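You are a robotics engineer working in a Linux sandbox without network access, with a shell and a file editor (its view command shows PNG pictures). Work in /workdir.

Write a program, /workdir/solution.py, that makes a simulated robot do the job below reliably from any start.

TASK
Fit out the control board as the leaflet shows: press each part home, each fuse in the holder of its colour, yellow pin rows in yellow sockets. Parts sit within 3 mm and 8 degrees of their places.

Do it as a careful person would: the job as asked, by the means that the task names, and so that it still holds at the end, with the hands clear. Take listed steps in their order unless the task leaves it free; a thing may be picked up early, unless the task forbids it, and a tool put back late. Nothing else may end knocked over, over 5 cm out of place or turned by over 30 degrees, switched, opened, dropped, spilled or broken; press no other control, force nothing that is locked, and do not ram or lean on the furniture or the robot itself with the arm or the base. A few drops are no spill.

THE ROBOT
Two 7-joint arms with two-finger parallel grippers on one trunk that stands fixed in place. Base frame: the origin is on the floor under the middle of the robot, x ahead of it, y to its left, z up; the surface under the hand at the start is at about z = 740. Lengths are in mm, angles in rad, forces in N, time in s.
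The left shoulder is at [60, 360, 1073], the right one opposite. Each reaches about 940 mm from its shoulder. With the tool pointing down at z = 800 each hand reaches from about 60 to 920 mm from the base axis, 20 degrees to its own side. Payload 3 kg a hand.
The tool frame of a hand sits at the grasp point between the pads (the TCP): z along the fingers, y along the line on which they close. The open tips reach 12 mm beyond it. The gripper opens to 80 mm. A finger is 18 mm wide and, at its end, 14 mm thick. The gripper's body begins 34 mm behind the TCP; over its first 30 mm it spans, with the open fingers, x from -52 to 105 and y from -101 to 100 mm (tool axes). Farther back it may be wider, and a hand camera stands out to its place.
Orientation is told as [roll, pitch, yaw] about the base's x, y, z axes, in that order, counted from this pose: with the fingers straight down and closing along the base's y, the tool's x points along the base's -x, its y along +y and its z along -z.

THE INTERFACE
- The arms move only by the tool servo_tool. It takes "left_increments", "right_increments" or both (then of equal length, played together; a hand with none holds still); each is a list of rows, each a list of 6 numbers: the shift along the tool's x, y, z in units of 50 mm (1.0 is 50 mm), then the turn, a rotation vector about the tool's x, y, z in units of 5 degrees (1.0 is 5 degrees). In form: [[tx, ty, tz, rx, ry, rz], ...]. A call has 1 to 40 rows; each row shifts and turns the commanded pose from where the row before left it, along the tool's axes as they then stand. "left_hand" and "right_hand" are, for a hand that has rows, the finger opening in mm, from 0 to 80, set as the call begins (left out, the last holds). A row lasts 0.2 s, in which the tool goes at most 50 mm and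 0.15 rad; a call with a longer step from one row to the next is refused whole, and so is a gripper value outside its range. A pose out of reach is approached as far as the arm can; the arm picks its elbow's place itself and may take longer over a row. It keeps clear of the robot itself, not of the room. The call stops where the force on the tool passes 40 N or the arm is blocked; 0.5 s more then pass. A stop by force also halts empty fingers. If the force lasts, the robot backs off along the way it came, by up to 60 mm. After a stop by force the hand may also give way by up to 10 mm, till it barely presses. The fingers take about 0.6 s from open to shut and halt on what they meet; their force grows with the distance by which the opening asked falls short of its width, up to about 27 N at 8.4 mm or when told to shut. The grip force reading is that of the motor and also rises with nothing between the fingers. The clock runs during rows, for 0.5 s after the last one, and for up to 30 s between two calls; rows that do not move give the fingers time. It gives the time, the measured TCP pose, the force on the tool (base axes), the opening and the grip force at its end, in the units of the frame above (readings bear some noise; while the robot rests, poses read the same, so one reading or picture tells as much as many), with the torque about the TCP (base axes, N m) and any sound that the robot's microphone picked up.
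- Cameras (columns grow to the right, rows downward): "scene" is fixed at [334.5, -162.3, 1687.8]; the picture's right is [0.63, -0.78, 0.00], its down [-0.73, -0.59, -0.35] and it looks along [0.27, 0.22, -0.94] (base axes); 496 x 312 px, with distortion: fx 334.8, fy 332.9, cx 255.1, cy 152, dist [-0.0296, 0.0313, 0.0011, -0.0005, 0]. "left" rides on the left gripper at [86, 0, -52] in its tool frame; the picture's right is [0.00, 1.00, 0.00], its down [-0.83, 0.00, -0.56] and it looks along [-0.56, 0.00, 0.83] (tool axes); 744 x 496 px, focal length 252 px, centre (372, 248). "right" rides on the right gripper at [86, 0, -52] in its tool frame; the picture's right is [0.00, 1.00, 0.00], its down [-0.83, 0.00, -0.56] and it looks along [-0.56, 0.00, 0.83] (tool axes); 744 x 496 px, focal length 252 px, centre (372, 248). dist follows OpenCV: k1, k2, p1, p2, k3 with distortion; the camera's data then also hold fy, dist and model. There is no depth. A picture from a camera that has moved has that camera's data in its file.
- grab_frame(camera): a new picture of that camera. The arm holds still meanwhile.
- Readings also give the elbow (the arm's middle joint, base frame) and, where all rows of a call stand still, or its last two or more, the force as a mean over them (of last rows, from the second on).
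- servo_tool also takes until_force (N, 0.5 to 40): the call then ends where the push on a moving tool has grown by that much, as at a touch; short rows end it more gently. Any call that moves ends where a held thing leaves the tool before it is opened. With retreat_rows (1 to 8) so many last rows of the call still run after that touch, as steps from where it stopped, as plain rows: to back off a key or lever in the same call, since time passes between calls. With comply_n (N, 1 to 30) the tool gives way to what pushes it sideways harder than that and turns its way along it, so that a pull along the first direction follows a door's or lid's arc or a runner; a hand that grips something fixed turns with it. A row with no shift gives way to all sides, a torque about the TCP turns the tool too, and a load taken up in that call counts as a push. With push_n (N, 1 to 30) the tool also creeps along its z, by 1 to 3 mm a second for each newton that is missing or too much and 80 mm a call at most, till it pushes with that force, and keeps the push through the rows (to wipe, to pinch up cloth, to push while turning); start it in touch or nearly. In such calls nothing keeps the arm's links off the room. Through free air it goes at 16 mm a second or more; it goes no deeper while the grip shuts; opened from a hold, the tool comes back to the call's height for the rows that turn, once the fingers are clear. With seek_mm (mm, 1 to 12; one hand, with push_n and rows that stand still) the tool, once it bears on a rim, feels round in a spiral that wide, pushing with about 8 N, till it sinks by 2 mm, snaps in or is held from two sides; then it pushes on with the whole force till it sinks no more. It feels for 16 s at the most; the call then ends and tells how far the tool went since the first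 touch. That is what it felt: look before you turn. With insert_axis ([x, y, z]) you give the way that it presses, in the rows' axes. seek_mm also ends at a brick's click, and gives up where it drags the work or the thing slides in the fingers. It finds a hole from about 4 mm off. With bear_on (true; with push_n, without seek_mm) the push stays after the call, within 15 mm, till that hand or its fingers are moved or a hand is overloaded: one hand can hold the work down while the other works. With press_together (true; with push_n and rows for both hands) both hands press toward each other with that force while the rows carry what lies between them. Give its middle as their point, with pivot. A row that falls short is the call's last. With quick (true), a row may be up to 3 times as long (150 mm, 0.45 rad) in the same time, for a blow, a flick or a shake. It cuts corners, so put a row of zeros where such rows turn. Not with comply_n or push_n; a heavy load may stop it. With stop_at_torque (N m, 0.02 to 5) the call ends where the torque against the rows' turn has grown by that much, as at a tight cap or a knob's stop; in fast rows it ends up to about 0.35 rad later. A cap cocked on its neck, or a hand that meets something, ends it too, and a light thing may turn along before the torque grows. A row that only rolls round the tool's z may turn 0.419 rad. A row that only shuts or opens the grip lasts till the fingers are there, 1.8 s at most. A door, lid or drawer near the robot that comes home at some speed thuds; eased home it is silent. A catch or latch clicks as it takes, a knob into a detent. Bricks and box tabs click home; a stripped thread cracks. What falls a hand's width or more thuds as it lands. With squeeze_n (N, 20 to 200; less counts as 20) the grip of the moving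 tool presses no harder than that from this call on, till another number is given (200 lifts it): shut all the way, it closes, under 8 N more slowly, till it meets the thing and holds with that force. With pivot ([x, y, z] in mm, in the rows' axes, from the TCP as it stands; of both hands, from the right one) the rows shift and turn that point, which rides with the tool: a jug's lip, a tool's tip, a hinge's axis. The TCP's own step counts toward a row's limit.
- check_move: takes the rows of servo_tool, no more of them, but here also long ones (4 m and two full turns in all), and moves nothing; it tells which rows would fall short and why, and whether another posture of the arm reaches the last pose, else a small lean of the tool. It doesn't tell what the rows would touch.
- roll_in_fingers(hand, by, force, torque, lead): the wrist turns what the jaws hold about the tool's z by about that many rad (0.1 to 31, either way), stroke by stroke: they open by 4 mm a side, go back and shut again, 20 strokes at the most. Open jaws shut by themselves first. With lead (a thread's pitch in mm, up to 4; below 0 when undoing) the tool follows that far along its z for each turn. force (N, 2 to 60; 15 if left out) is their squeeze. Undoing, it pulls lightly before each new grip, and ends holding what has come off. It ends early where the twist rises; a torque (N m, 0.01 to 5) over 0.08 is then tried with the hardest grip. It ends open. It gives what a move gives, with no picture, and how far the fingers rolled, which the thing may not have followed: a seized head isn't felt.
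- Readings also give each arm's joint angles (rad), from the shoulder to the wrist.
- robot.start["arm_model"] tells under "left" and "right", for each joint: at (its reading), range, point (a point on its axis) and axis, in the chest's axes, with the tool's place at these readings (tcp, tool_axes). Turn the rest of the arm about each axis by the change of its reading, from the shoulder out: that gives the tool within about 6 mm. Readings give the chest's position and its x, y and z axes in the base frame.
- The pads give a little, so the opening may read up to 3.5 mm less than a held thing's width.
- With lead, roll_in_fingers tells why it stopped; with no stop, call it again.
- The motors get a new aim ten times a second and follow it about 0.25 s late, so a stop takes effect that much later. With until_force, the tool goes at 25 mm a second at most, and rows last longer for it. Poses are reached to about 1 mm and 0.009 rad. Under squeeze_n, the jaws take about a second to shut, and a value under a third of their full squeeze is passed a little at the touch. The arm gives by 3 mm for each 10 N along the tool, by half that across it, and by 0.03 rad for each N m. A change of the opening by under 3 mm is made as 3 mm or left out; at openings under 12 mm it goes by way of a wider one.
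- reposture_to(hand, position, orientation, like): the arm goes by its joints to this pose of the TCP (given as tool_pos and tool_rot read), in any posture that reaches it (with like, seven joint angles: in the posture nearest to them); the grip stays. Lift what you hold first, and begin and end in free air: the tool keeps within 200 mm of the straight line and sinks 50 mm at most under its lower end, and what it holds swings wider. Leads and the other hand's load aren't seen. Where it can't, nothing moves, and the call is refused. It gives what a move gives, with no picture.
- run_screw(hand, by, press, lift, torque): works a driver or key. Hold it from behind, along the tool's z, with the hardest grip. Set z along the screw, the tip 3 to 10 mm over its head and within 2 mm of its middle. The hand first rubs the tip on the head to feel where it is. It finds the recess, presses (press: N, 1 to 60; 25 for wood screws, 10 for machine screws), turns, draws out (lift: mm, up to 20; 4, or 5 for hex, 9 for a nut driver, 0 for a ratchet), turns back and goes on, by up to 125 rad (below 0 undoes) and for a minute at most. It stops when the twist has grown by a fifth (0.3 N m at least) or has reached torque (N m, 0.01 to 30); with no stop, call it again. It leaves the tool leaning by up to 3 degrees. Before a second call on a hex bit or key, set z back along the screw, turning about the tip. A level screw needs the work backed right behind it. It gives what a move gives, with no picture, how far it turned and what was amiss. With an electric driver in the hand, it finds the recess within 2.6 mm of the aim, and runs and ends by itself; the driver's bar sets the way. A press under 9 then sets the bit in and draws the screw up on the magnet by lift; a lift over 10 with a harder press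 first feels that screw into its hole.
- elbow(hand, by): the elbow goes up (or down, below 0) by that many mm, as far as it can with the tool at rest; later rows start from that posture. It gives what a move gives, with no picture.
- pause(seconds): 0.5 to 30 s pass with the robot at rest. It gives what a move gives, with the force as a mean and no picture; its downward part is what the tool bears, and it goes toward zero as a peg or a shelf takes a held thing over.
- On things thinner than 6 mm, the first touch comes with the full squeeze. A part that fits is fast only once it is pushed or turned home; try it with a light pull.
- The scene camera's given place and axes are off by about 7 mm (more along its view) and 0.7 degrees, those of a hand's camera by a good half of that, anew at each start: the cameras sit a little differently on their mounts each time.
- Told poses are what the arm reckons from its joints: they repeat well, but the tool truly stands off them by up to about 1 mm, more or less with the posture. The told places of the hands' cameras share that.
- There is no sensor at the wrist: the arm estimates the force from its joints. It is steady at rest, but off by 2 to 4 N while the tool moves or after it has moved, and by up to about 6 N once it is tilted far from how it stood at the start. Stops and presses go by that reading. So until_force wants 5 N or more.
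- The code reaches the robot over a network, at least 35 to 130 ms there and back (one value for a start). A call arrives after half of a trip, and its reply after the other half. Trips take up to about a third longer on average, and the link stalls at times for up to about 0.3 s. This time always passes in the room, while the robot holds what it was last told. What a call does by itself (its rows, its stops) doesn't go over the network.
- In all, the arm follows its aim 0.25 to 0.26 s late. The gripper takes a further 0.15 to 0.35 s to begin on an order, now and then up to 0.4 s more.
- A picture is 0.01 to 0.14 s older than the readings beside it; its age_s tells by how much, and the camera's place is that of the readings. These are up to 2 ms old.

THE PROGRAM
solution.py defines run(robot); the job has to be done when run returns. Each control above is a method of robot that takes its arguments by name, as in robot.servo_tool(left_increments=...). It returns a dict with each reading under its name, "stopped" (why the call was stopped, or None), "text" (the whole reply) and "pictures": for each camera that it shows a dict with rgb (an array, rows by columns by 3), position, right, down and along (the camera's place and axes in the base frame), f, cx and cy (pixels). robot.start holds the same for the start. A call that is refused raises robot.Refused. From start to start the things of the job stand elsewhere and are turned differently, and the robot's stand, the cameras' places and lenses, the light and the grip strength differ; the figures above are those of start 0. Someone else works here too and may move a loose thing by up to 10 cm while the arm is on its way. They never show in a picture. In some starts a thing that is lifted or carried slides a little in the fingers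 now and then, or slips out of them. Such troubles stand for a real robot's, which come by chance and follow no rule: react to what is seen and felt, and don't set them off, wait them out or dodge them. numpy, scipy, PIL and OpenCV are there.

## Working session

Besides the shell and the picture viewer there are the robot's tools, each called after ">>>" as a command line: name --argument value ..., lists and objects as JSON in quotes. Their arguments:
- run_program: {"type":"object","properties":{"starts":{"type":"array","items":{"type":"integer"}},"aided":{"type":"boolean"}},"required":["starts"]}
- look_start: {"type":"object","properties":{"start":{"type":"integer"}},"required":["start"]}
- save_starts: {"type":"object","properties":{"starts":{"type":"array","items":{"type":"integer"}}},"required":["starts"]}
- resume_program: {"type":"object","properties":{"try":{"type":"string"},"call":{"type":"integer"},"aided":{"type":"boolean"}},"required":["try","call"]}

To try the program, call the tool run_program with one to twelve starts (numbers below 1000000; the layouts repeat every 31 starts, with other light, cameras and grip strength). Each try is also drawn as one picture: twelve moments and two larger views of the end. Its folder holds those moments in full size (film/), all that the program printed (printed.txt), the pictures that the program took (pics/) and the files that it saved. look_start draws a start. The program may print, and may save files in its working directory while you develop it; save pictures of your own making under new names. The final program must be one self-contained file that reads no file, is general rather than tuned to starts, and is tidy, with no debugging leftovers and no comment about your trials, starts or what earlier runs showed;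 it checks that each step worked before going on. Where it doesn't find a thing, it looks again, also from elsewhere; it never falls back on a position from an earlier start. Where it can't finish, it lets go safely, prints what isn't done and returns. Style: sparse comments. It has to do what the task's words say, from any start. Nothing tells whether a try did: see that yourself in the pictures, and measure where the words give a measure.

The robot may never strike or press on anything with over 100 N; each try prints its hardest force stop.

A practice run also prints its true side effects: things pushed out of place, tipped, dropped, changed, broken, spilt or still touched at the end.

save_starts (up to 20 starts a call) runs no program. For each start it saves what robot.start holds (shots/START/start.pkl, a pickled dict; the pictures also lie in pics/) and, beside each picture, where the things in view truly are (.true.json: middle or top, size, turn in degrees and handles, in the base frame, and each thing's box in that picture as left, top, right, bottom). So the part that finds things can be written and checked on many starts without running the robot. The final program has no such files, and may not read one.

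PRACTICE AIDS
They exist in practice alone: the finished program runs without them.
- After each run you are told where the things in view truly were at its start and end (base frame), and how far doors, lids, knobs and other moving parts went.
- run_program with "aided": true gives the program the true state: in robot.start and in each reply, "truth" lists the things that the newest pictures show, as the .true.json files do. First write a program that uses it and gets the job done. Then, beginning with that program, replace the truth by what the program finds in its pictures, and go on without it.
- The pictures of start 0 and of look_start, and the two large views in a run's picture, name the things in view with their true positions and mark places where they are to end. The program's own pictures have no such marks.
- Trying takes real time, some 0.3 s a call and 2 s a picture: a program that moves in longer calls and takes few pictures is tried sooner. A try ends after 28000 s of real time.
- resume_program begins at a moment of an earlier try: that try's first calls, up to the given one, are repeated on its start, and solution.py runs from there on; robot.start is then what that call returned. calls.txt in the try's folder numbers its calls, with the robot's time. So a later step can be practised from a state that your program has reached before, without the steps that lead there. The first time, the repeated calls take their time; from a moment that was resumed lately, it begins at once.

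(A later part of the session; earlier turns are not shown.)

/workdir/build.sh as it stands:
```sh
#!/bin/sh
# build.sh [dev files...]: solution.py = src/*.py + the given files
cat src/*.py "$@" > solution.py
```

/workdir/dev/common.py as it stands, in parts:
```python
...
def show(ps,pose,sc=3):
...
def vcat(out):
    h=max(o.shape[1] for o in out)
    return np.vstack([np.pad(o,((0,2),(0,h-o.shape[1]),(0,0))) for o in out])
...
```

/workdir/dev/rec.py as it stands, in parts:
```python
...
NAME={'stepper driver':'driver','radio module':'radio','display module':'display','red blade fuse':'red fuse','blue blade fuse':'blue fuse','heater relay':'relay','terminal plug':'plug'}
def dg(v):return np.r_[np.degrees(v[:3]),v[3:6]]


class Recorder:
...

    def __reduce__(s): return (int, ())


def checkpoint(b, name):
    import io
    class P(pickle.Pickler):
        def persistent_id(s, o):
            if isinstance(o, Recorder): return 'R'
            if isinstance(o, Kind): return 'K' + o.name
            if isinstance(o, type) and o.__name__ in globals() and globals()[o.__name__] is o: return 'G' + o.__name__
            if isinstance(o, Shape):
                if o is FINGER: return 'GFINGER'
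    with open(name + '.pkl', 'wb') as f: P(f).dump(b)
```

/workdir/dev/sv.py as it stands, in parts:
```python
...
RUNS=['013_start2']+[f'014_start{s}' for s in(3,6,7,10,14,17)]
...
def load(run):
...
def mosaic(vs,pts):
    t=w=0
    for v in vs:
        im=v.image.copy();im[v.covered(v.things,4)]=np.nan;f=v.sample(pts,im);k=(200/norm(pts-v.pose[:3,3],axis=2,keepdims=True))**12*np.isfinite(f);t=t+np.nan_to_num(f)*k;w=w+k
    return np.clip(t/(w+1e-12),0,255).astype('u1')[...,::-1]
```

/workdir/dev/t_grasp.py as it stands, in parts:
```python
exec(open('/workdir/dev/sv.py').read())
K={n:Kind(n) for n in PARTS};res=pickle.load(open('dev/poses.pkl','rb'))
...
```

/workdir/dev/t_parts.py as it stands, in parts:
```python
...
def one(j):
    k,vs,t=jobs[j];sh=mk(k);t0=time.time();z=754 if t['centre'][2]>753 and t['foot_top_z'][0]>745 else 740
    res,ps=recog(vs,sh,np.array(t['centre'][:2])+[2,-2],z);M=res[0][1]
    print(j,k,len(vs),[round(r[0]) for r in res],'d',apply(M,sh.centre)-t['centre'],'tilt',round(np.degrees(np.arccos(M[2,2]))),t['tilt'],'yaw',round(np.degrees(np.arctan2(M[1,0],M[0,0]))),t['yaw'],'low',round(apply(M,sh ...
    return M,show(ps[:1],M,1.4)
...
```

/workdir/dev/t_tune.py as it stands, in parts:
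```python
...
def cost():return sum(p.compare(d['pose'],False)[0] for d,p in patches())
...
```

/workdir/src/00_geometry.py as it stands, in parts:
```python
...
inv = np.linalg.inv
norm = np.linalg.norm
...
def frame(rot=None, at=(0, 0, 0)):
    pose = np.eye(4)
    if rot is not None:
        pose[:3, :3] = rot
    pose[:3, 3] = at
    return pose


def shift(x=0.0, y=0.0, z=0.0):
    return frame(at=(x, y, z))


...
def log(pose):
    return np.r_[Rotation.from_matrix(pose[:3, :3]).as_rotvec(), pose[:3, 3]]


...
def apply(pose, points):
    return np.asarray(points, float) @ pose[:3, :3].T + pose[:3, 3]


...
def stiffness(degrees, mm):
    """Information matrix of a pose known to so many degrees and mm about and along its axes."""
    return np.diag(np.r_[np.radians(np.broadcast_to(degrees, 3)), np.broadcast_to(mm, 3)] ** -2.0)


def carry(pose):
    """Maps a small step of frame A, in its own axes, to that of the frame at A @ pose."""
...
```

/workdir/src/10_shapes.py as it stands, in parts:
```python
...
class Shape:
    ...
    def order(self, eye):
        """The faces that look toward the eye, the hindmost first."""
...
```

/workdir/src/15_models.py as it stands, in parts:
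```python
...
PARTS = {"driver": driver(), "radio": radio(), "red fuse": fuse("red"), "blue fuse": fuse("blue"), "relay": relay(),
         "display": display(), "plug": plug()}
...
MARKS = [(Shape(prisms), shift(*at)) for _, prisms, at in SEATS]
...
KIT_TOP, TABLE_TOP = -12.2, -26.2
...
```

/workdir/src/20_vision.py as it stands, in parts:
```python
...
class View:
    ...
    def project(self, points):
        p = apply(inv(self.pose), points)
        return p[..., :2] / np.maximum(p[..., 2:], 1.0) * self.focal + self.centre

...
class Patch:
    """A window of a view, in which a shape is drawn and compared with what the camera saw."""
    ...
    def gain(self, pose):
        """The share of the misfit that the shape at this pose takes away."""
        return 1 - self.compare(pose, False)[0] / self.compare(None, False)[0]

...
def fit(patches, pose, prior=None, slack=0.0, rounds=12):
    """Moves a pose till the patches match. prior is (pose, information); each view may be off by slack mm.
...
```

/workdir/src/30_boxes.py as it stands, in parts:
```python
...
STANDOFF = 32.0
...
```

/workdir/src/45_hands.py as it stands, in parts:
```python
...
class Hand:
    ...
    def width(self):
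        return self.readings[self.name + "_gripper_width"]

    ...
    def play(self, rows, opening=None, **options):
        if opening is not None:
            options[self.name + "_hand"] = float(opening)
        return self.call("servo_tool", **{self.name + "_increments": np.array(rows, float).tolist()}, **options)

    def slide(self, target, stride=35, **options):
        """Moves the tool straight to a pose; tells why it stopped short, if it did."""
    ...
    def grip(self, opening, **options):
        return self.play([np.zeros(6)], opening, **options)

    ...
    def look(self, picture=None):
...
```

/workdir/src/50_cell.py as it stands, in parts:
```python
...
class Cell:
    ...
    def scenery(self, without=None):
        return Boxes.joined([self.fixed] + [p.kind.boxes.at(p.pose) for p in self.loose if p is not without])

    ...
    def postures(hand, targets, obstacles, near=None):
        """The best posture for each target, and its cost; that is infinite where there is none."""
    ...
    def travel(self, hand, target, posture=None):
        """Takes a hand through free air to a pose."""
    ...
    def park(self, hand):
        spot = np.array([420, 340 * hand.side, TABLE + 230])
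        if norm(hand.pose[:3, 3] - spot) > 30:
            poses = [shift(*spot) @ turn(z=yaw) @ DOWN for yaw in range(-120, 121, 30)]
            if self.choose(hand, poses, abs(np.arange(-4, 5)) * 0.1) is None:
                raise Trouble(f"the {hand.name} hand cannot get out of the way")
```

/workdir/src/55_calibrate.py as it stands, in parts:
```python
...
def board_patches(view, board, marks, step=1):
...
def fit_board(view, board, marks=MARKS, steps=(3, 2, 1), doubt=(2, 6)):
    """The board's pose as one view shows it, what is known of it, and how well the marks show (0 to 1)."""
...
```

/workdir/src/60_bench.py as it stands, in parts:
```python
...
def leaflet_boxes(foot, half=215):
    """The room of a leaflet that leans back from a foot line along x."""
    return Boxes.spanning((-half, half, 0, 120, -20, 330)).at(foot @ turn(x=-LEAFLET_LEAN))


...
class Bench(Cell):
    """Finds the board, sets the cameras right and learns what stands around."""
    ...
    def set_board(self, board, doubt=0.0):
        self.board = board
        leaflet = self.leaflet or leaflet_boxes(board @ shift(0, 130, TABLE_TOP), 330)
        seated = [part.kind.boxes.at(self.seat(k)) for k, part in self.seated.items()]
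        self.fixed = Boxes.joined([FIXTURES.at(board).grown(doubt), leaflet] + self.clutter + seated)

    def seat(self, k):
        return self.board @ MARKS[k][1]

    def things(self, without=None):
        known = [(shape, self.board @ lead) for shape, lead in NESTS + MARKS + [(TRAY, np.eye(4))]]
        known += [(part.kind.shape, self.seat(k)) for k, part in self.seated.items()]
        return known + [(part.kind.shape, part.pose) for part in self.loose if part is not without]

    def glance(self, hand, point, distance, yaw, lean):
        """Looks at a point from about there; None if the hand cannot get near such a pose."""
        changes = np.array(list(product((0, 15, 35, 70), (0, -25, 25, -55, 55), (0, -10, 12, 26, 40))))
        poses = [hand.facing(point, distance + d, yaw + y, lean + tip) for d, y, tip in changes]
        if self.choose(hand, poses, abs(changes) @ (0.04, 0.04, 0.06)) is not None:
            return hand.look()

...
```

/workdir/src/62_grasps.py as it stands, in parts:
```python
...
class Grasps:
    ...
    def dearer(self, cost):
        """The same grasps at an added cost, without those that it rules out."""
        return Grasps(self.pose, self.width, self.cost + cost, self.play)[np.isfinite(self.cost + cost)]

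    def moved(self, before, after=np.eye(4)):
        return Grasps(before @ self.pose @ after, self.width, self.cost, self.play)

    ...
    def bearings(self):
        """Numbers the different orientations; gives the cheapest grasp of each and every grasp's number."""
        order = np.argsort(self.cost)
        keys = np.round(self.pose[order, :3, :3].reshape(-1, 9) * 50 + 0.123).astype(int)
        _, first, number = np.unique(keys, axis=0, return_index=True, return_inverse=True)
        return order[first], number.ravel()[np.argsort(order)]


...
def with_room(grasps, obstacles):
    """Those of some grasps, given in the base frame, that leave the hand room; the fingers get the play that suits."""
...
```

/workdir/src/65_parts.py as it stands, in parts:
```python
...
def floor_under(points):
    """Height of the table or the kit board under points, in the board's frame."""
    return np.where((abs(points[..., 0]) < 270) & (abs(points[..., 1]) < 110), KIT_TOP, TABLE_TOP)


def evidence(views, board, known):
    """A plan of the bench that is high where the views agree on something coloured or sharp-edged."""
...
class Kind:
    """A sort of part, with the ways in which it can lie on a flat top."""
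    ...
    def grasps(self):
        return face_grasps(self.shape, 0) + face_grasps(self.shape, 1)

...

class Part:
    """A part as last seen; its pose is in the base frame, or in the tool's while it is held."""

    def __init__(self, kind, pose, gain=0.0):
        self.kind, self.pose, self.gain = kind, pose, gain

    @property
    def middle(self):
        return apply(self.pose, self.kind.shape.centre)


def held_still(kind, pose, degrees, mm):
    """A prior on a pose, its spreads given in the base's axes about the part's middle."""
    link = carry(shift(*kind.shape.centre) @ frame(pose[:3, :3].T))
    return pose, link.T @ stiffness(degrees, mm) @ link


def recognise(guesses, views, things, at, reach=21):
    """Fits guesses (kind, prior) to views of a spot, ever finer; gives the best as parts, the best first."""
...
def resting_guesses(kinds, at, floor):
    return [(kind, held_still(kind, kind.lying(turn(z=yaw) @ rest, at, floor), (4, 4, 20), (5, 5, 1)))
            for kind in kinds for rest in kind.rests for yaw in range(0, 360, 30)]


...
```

```bash
cd /workdir && export OMP_NUM_THREADS=1 && sed -i 's/^PAD_HALF, PAD_ROOT, PAD_TIP = .*/PAD_HALF, PAD_ROOT, PAD_TIP = 9.0, -5.0, 12.5/' src/30_boxes.py
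python3 - <<'EOF'
p='dev/rec.py';t=open(p).read()
t=t[:t.index('    def __reduce__')]+'''
def checkpoint(b, name):
    class P(pickle.Pickler):
        def persistent_id(s, o):
            if isinstance(o, Recorder): return 'R'
            if isinstance(o, Kind): return 'K' + o.name
            if isinstance(o, type) and globals().get(o.__name__) is o and o.__module__ == Kind.__module__: return 'G' + o.__name__
    with open(name + '.pkl', 'wb') as f: P(f, 2).dump([(type(o), o.__dict__) for o in [b]][0] if 0 else b)


def restore(R, path):
    class U(pickle.Unpickler):
        def persistent_load(s, i): return R if i == 'R' else KINDS[i[1:]] if i[0] == 'K' else globals()[i[1:]]
    b = U(open(path, 'rb')).load()
    b.hands[0].readings.update(R.start)
    return b


def picture(views, things, name, at, size=70, sc=4):
    out = []
    for v in views:
        u = v.project(at).astype(int); lo = u - size
        im = np.pad(v.image, ((300, 300), (300, 300), (0, 0)))[lo[1] + 300:lo[1] + 300 + 2 * size, lo[0] + 300:lo[0] + 300 + 2 * size]
        if im.shape[:2] != (2 * size,) * 2: continue
        im = cv2.resize(np.clip(255 * (np.maximum(im, 0) / 255) ** .8, 0, 255).astype('u1')[..., ::-1], None, fx=sc, fy=sc, interpolation=cv2.INTER_CUBIC)
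        for shape, pose in things:
            uv = (v.project(apply(pose, shape.verts)) - lo) * sc - .5; eye = apply(inv(pose), v.pose[:3, 3])
            lab = np.zeros(im.shape[:2], np.uint16)
            for k in shape.order(eye): cv2.fillConvexPoly(lab, uv[shape.faces[k]].round().astype('i4'), int(k) + 1)
            e = np.zeros(lab.shape, bool); e[1:] |= lab[1:] != lab[:-1]; e[:, 1:] |= lab[:, 1:] != lab[:, :-1]
            im[e] = im[e] * .45 + np.array([140, 0, 140])
        out.append(im)
    if out: cv2.imwrite(name + '.png', np.hstack(out))
'''
open(p,'w').write(t)
p='src/65_parts.py';t=open(p).read()
t=t.replace('''class Part:''','''KINDS = {name: Kind(name) for name in PARTS}


class Part:''')
open(p,'w').write(t)
EOF
cat > dev/x5.py <<'EOF'
def old(R,run,s):
    st=pickle.load(open(f'/workdir/shots/{s}/start.pkl','rb'));now=R.start;R.start=st;b=Bench(R);b.hands[0].readings.update(now)
    d=pickle.load(open(f'/workdir/runs/{run}/state.pkl','rb'));b.set_board(d['board'])
    for h,k in zip(b.hands,d['hands']):h.__dict__.update(k);h.aim=h.pose
    b.leaflet=leaflet_boxes(b.board@shift(0,175,TABLE_TOP),330);b.set_board(b.board);return b
def reachable(b,h,g):
    first,number=g.bearings();return g.dearer(b.postures(h,g.pose[first],b.scenery())[1][number])
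def refit(b,P,views,pose,prior,slack=.3,extra=()):
    for step in(2,1):
        ps=[Patch(v,P.kind.shape,apply(pose,P.kind.shape.verts),8,step,3,b.things(P)+v.things+list(extra),plain=1,strict=.2) for v in views]
        pose,c,info=fit(ps,pose,prior,slack)
    return pose,[round(float(p.gain(pose)),2) for p in ps if not p.empty]
def inhand(b,h,v):
    P=h.held;pose=v.tool@P.pose;link=carry(shift(*P.kind.shape.centre)@frame(P.pose[:3,:3].T))
    pose,g=refit(b,P,[v],pose,(pose,link.T@stiffness((3,8,3),(2,.6,2))@link),0)
    new=inv(v.tool)@pose;print('  in hand',dg(log(new@inv(P.pose))),g);P.pose=new
def run(robot):
    R=Recorder(robot);b=old(R,'015_start17',17)
    for name,c,k,h in(('driver',(728,242,751),0,b.hands[0]),('display',(805,-89,761),8,b.hands[1])):
        c=np.array(c,float);kind=KINDS[name];b.park(h.other);h.grip(80)
        V=[v for v in(b.glance(h,c,105,y,26) for y in(-45,45)) if v]
        P=recognise(resting_guesses([kind],c,b.board[2,3]+floor_under(apply(inv(b.board),c))),V,b.things(),c)[0];b.loose.append(P);print(name,P.middle,dg(log(P.pose))[:3],P.gain)
        pk=reachable(b,h,with_room(kind.grasps.moved(P.pose),b.scenery(P))).moved(inv(P.pose));en=reachable(b,h,with_room(kind.grasps.moved(b.seat(k)),b.scenery(P))).moved(inv(b.seat(k)))
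        key=lambda g:[p.round(2).tobytes() for p in g.pose+1e-4];e=dict(zip(key(en),range(len(en))))
        _,i,j=min((pk.cost[i]+en.cost[e[q]],i,e[q]) for i,q in enumerate(key(pk)) if q in e);g=pk.pose[i];print('grasp',g[:3,3],g[:3,2],pk.width[i],pk.play[i],en.play[j])
        h.grip(pk.width[i]+2*pk.play[i]);b.travel(h,P.pose@g@shift(z=-STANDOFF));v=h.look()
        pose,gn=refit(b,P,[v],P.pose,held_still(kind,P.pose,(.5,.5,3),(2,2,.3)),0);print('  hover',dg(log(pose@shift(*kind.shape.centre))-log(P.pose@shift(*kind.shape.centre)))[3:],gn);P.pose=pose
        T=P.pose@g;h.slide(T@shift(z=-14));print(h.slide(T,until_force=8),dg(log(inv(T)@h.pose)));h.grip(0);print('  width',h.width,h.force,R.last[h.name+'_grasp_force'])
        b.loose.remove(P);P.pose=inv(h.pose)@P.pose;h.held=P;h.slide(shift(z=40)@T);v=h.look();inhand(b,h,v);picture([v],[(kind.shape,v.tool@P.pose)],f'held{k}',v.tool[:3,3],60)
        b.travel(h,b.seat(k)@shift(z=32)@inv(P.pose));h.slide(b.seat(k)@shift(z=12)@inv(P.pose));v=h.look();inhand(b,h,v)
        v.things.append((kind.shape,v.tool@P.pose));B,_,gn=fit_board(v,b.board,steps=(2,1),doubt=((.1,.1,.5),(2,2,.3)));print('  board',dg(log(inv(b.seat(k))@B@MARKS[k][1])),gn)
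        S=B@MARKS[k][1];picture([v],[(kind.shape,v.tool@P.pose),(MARKS[k][0],S)],f'over{k}',S[:3,3],60)
        h.slide(S@shift(z=7.5)@inv(P.pose));say=lambda t:print(' ',t,dg(log(inv(S)@h.pose@P.pose)),h.force,h.width,R.last.get('stopped'),[l for l in R.last['text'].split('\n') if 'sound' in l or 'click' in l])
        say('above');print('calls',R.n);checkpoint(b,f'ck{R.n}')
        h.slide(S@inv(P.pose),until_force=6);say('touch')
        ax=(h.pose[:3,:3].T@(0,0,-1)).tolist()
        h.play([np.zeros(6)]*3,push_n=25,seek_mm=2.5,insert_axis=ax);say('seek');print(R.last['text'][:500])
        v=h.look();h.aim=h.pose
        h.grip(en.width[j]+2*en.play[j]);h.held=None;say('open');h.slide(h.pose@shift(z=-35));v2=h.look()
        pose,gn=refit(b,P,[v2],S,held_still(kind,S,3,(.5,.5,2)),0);print('  seated',dg(log(inv(S)@pose)),gn,[(t['centre'],t['yaw'],t['tilt']) for t in R.truth if NAME.get(t['name'])==name and norm(t['centre']-S[:3,3])<25],apply(S,kind.shape.centre))
        picture([v,v2],[(kind.shape,S)],f'end{k}',S[:3,3],60);b.seated[k]=P;b.set_board(b.board)
EOF
./build.sh dev/rec.py dev/x5.py; sed -n 38,42p runs/015_start17/calls.txt | cut -c1-150
```

```text
38 50.4 s reposture_to
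39 50.4 s grab_frame
40 52.0 s servo_tool
41 55.1 s reposture_to
42 55.9 s servo_tool
```

>>> resume_program --try "015_start17" --call 39 --aided true

```text
start 17: the program ran to its end; ended at 158 s after 56 calls; force stops 0; side effects: none; picture: runs/016_start17/film.png
truly, at the start (base frame, mm): stepper driver middle [849.0, 189.0, 747.0], turned 43.0 degrees; stepper driver middle [809.0, 160.0, 761.0], turned -163.0 degrees; stepper driver middle [728.0, 242.0, 751.0], turned 93.0 degrees; stepper driver middle [722.0, -175.0, 761.0], turned -168.0 degrees; radio module middle [859.0, -200.0, 747.0], turned -153.0 degrees; display module middle [805.0, -89.0, 761.0], turned 88.0 degrees; red blade fuse middle [790.0, -26.0, 756.0], turned -93.0 degrees; blue blade fuse middle [791.0, -266.0, 756.0], turned 65.0 degrees; heater relay middle [617.0, -264.0, 762.0], turned -72.0 degrees; terminal plug middle [727.0, -349.0, 746.0], turned 108.0 degrees; terminal plug middle [640.0, 105.0, 760.0], turned -10.0 degrees; terminal plug middle [556.0, -357.0, 748.0], turned -15.0 degrees; teal t-shirt middle [692.0, -533.0, 784.0], its own corners (two of the hem, then the upper outer ends) [[701.0, -627.0, 743.0], [673.0, -523.0, 742.0], [821.0, -614.0, 752.0], [633.0, -602.0, 741.0]], the middle of its top edge [725.0, -423.0, 745.0], 12% lying open; control board middle [705.0, -40.0, 765.0], turned -90.0 degrees; control kit board middle [705.0, -40.0, 753.0], turned -90.0 degrees
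truly, at the end (base frame, mm): stepper driver middle [849.0, 189.0, 747.0], turned 43.0 degrees; stepper driver middle [811.0, 161.0, 761.0], turned -163.0 degrees; stepper driver middle [736.0, 26.0, 777.0], turned -91.0 degrees; stepper driver middle [723.0, -173.0, 761.0], turned -168.0 degrees; radio module middle [859.0, -200.0, 747.0], turned -153.0 degrees; display module middle [681.0, -98.0, 773.0], turned -89.0 degrees; red blade fuse middle [793.0, -25.0, 756.0], turned -93.0 degrees; blue blade fuse middle [793.0, -265.0, 756.0], turned 65.0 degrees; terminal plug middle [727.0, -349.0, 746.0], turned 108.0 degrees; terminal plug middle [643.0, 107.0, 760.0], turned -10.0 degrees; control board middle [707.0, -38.0, 765.0], turned -90.0 degrees; control kit board middle [707.0, -38.0, 753.0], turned -90.0 degrees; controller leaflet middle [964.0, 75.0, 873.0], turned -88.0 degrees; teal t-shirt middle [692.0, -533.0, 784.0], its own corners (two of the hem, then the upper outer ends) [[701.0, -627.0, 743.0], [673.0, -523.0, 742.0], [821.0, -614.0, 752.0], [633.0, -602.0, 741.0]], the middle of its top edge [725.0, -423.0, 745.0], 12% lying open
0.28 -0.09 -0.07  0.31]
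  width 19.0 [ 0.7 -2.4  0.4] 39.0
  in hand [ 0.04 -2.49 -1.9  -4.6  -0.08  3.59] [-0.13]
  in hand [ -0.83 -12.18   0.03   7.33  -0.15  -1.91] [0.24]
  board [-0.28  0.08  0.11 -0.17  0.41  0.46] 0.06329977090066102
  above [ 0.24  0.16  0.02  0.24 -0.19  7.96] [ 0.3 -0.5  1.5] 13.2 None []
calls 21
  touch [0.18 0.04 0.03 0.09 0.33 0.14] [-0.1 -0.5  2.2] 13.2 None []
  seek [ 0.3   0.1  -3.2  -0.23  1.65 -3.94] [-1.2 -0.8  8.9] 13.2 None []
t: 98.5
left_tool_pos: [736.7, 14.9, 788.4]
left_tool_rot: [-0.014, 0.257, -1.649]
left_contact_force: [-1.2, -0.8, 8.9]
left_mean force: [-1.19, -0.84, 9.2]
left_torque: [0.04, -0.02, 0.22]
left_gripper_width: 13.2
left_grasp_force: 39.1
left_joint angles: [0.419, 1.182, 0.199, 0.911, -0.44, 1.216, -0.953]
left_elbow: [348.8, 214.1, 1117.9]
right_tool_pos: [419.4, -340.2, 969.9]
right_tool_rot: [0.004, -0.002, 0.001]
right_contact_force: [1.3, -0.3, 0.1]
right_mean force: [1.31, -1.08, 0.54]
ri
  open [ 0.41 -0.02 -3.18  0.01  2.28 -3.55] [ 2.5 -1.1  2.1] 23.7 None []
  seated [-0.69 21.42  1.85 -3.76 -1.02 -1.13] [0.13] [([736.0, 25.0, 777.0], -92.0, 0)] [736.99  20.08 779.96]
display [806.78 -88.64 761.78] [ 0.53  0.41 88.71] 0.5386409430956541
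grasp [-2.85  0.   11.84] [ 0.26 -0.   -0.97] 26.4 5.0 5.0
  hover [ 0.09 -0.92 -1.97] [0.82]
None [ 0.05 -0.15  0.08 -0.28 -0.01 -0.22]
  width 25.1 [ 2.8 -1.6 -0.9] 39.0
  in hand [ 0.48 -0.8  -0.21  0.45 -0.03 -0.01] [0.67]
  in hand [-0.47  1.23 -0.09  0.79  0.02 -0.45] [0.56]
  board [ 0.14 -0.06 -0.14 -1.19  0.72 -0.12] 0.05071427490321534
  above [ 0.11 -0.19  0.04 -0.05  0.17  7.61] [-1.4 -1.   0.8] 25.1 None []
calls 50
  touch [ 0.11 -0.19  0.04  0.25  0.05  0.21] [ 0.5 -1.7  1.4] 25.1 None []
  seek [-0.66 -0.19  0.7   3.23 -1.97 -3.4 ] [ 1.7 -4.6  9. ] 25.1 None []
t: 155.8
left_tool_pos: [420.1, 339.7, 969.9]
left_tool_rot: [0.004, 0.0, 0.0]
left_contact_force: [-0.2, -1.6, 0.8]
left_mean force: [-0.23, -1.53, 0.95]
left_torque: [0.28, 0.01, 0.2]
left_gripper_width: 24.1
left_grasp_force: 0.1
left_joint angles: [-1.798, 1.285, 1.901, 2.683, -1.154, 1.459, 0.908]
left_elbow: [69.0, 665.9, 1188.1]
right_tool_pos: [681.6, -93.8, 781.6]
right_tool_rot: [0.007, 0.257, 1.581]
right_contact_force: [1.7, -4.6, 9.0]
right_mean force: [-0.35, -2.0, 8.62]
right_torq
  open [-0.83 -0.13  0.77  3.02 -2.3  -3.51] [1.4 0.1 0.2] 36.1 None []
  seated [-5.46 -4.92  0.14  1.49 -1.08  0.85] [0.09] [([681.0, -98.0, 773.0], -89.0, 0)] [684.11 -93.07 775.47]
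```

```bash
cd /workdir/runs/016_start17 && head -c 700 printed.txt; python3 -c "
import cv2,numpy as np
r=[np.hstack([cv2.resize(cv2.imread(f'{n}{k}.png'),None,fx=.72,fy=.72,interpolation=cv2.INTER_AREA) for n in('held','over','end')]) for k in(0,8)]
cv2.imwrite('/workdir/v/a.png',np.vstack(r))"
```

```text
driver [727.83 239.72 753.41] [-8.81 13.37 87.23] 0.113631678637793
grasp [ 4.    0.   18.12] [ 0. -0. -1.] 14.13 5.0 5.0
  hover [ 0.02  0.78 -2.24] [0.4]
None [-0.02 -0.12 -0.28 -0.09 -0.07  0.31]
  width 19.0 [ 0.7 -2.4  0.4] 39.0
  in hand [ 0.04 -2.49 -1.9  -4.6  -0.08  3.59] [-0.13]
  in hand [ -0.83 -12.18   0.03   7.33  -0.15  -1.91] [0.24]
  board [-0.28  0.08  0.11 -0.17  0.41  0.46] 0.06329977090066102
  above [ 0.24  0.16  0.02  0.24 -0.19  7.96] [ 0.3 -0.5  1.5] 13.2 None []
calls 21
  touch [0.18 0.04 0.03 0.09 0.33 0.14] [-0.1 -0.5  2.2] 13.2 None []
  seek [ 0.3   0.1  -3.2  -0.23  1.65 -3.94] [-1.2 -0.8  8.9] 13.2 None []
t: 98.5
left_tool_pos: [736.7, 14.9, 788.4]
left_tool
```

View /workdir/v/a.png

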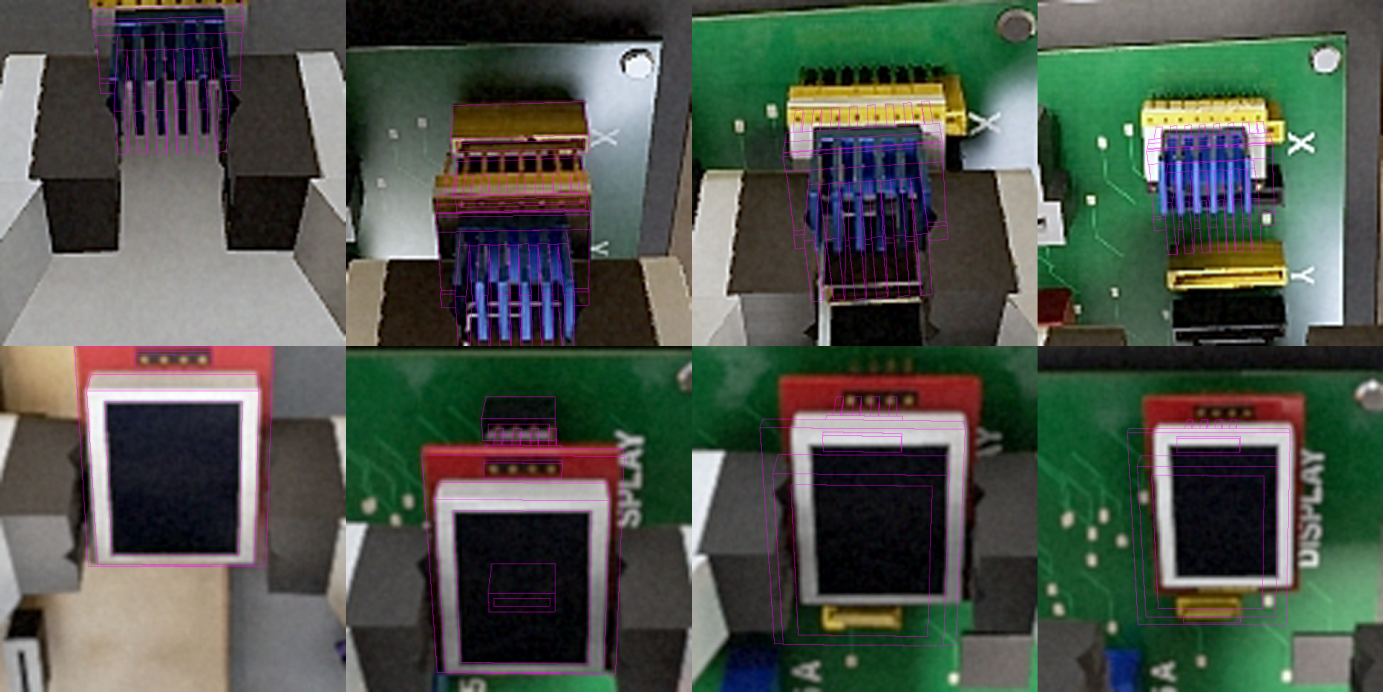

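```bash
cd /workdir && export OMP_NUM_THREADS=1 && ls runs/016_start17/pics | tr '\n' ' ' && cat runs/016_start17/pics/$(ls runs/016_start17/pics | grep json | tail -1) | head -c 600; cat >> dev/common.py <<'EOF'
exec(open('/workdir/dev/rec.py').read())
import json
def ck(run,name):
    class R:start={}
    return restore(R,f'/workdir/runs/{run}/{name}.pkl')
def shot(run,n,b,width):
    f=glob.glob(f'/workdir/runs/{run}/pics/{n:03d}_*.png')[0];d=json.load(open(f[:-3]+'json'));h=b.hands['right' in f]
    d['rgb']=cv2.imread(f)[...,::-1];h.readings[h.name+'_gripper_width']=width
    return h.look(d)
EOF
```

```text
048_right.json 048_right.png 055_left.json 055_left.png 058_left.json 058_left.png 062_left.json 062_left.png 068_left.json 068_left.png 073_left.json 073_left.png 078_left.json 078_left.png 081_left.json 081_left.png 089_right.json 089_right.png 092_right.json 092_right.png 097_right.json 097_right.png 103_right.json 103_right.png 108_right.json 108_right.png 113_right.json 113_right.png 116_right.json 116_right.png {"position": [681.8, -154.3, 883.1], "right": [-1.0, -0.0007, 0.0111], "down": [0.0031, 0.9426, 0.3339], "along": [-0.0107, 0.3339, -0.9426], "f": 252.5, "cx": 372.0, "cy": 248.0, "age_s": 0.03}
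```

```bash
cd /workdir && export OMP_NUM_THREADS=1 && cat > dev/t1.py <<'EOF'
exec(open('/workdir/dev/common.py').read())
b=ck('016_start17','ck50');P=b.hands[1].held
v=shot('016_start17',108,b,25.1);v.things.append((P.kind.shape,v.tool@P.pose))
for steps,doubt in(((2,1),((.1,.1,.5),(2,2,.3))),((3,2,1),((.03,.03,.5),(2,2,.08)))):
    B,_,g=fit_board(v,b.board,steps=steps,doubt=doubt);ps=board_patches(v,B,MARKS);print(dg(log(inv(b.board)@B)),g,[round(float(p.gain(B)),2) for p in ps])
cv2.imwrite('v/a.png',vcat([np.clip(v.image[60:440,80:664],0,255).astype('u1')[...,::-1],show(ps,B,2)]))
EOF
python3 dev/t1.py
```

```text
[ 0.14 -0.06 -0.14 -1.13  0.87 -0.12] 0.05071427490321534 [0.06, -0.14, 0.15, -0.47, -0.01, 0.17, 0.0, 0.16, 0.11]
[ 0.07 -0.03 -0.09 -1.16  0.85 -0.14] 0.0673461569936401 [0.07, -0.15, 0.15, -0.47, -0.01, 0.17, 0.0, 0.15, 0.12]
```

View /workdir/v/a.png

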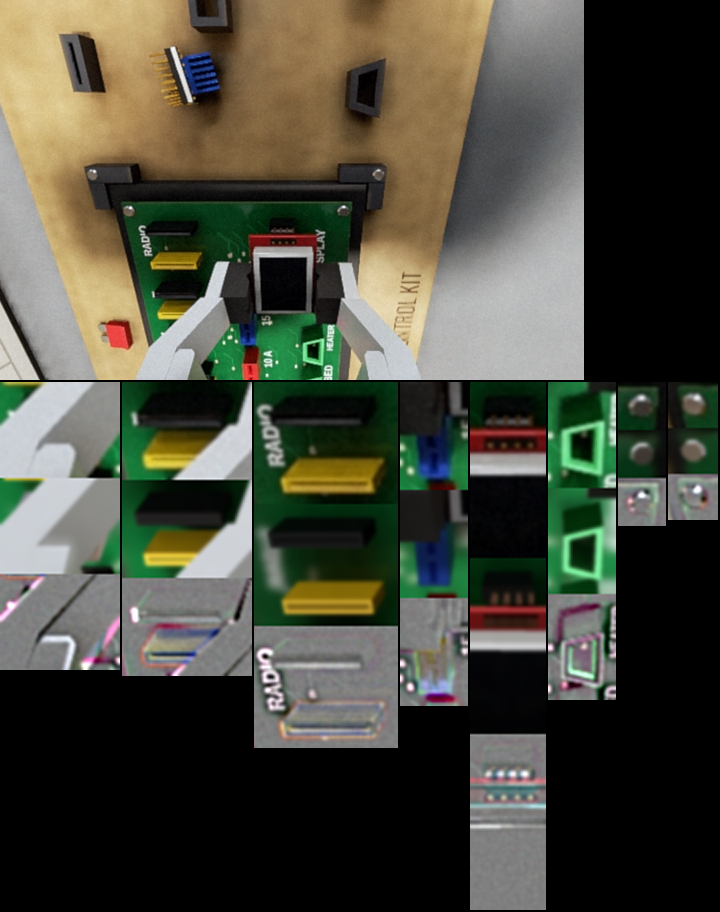

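```bash
cd /workdir && export OMP_NUM_THREADS=1 && cat > dev/t1.py <<'EOF'
exec(open('/workdir/dev/sv.py').read())
out=[]
for r in RUNS[:6:2]:
    b,vs,cl=load(r);E,plan=evidence(vs,b.board,b.things())
    m=mosaic(vs,apply(b.board,plan-(0,0,6)))
    out.append(np.hstack([m,np.repeat((E*255).astype('u1')[...,None],3,2)])[::-1])
for r in RUNS:
    b,vs,cl=load(r)
    for t in b.all:
        if 'leaflet' in t['name'] or 'shirt' in t['name']:print(r,t['name'][:10],apply(inv(b.board),t['centre']),t.get('size'),t.get('yaw'),t.get('tilt'),t.get('foot_top_z'),t.get('top_z'))
cv2.imwrite('v/a.png',vcat(out))
EOF
python3 dev/t1.py
```

```text
013_start2 teal t-shi [492.74 -15.39  17.87] None None None None 884.0
013_start2 controller [-66.36 283.21 106.87] [420.0, 193.0, 265.0] -90.0 0 [740.0, 1005.0] None
014_start3 teal t-shi [492.58 -15.71  17.48] None None None None 884.0
014_start3 controller [-91.78 277.58 106.48] [420.0, 193.0, 265.0] -92.0 0 [740.0, 1005.0] None
014_start6 controller [-18.07 284.26 106.32] [420.0, 193.0, 265.0] -89.0 0 [740.0, 1005.0] None
014_start6 teal t-shi [492.88 -14.54  17.32] None None None None 884.0
014_start7 teal t-shi [492.53 -13.43  18.06] None None None None 884.0
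014_start7 controller [ 34.74 270.91 107.06] [420.0, 193.0, 265.0] -91.0 0 [740.0, 1005.0] None
014_start10 teal t-shi [493.04 -16.47  18.05] None None None None 884.0
014_start10 controller [ 53.6  270.48 107.05] [420.0, 193.0, 265.0] -86.0 0 [740.0, 1005.0] None
014_start14 teal t-shi [492.62 -12.75  17.01] None None None None 884.0
014_start14 controller [  4.66 283.31 106.01] [420.0, 193.0, 265.0] -91.0 0 [740.0, 1005.0] None
014_start17 teal t-shi [492.66 -15.14  17.74] None None None None 884.0
014_start17 controller [-114.13  259.56  106.74] [420.0, 193.0, 265.0] -88.0 0 [740.0, 1005.0] None
```

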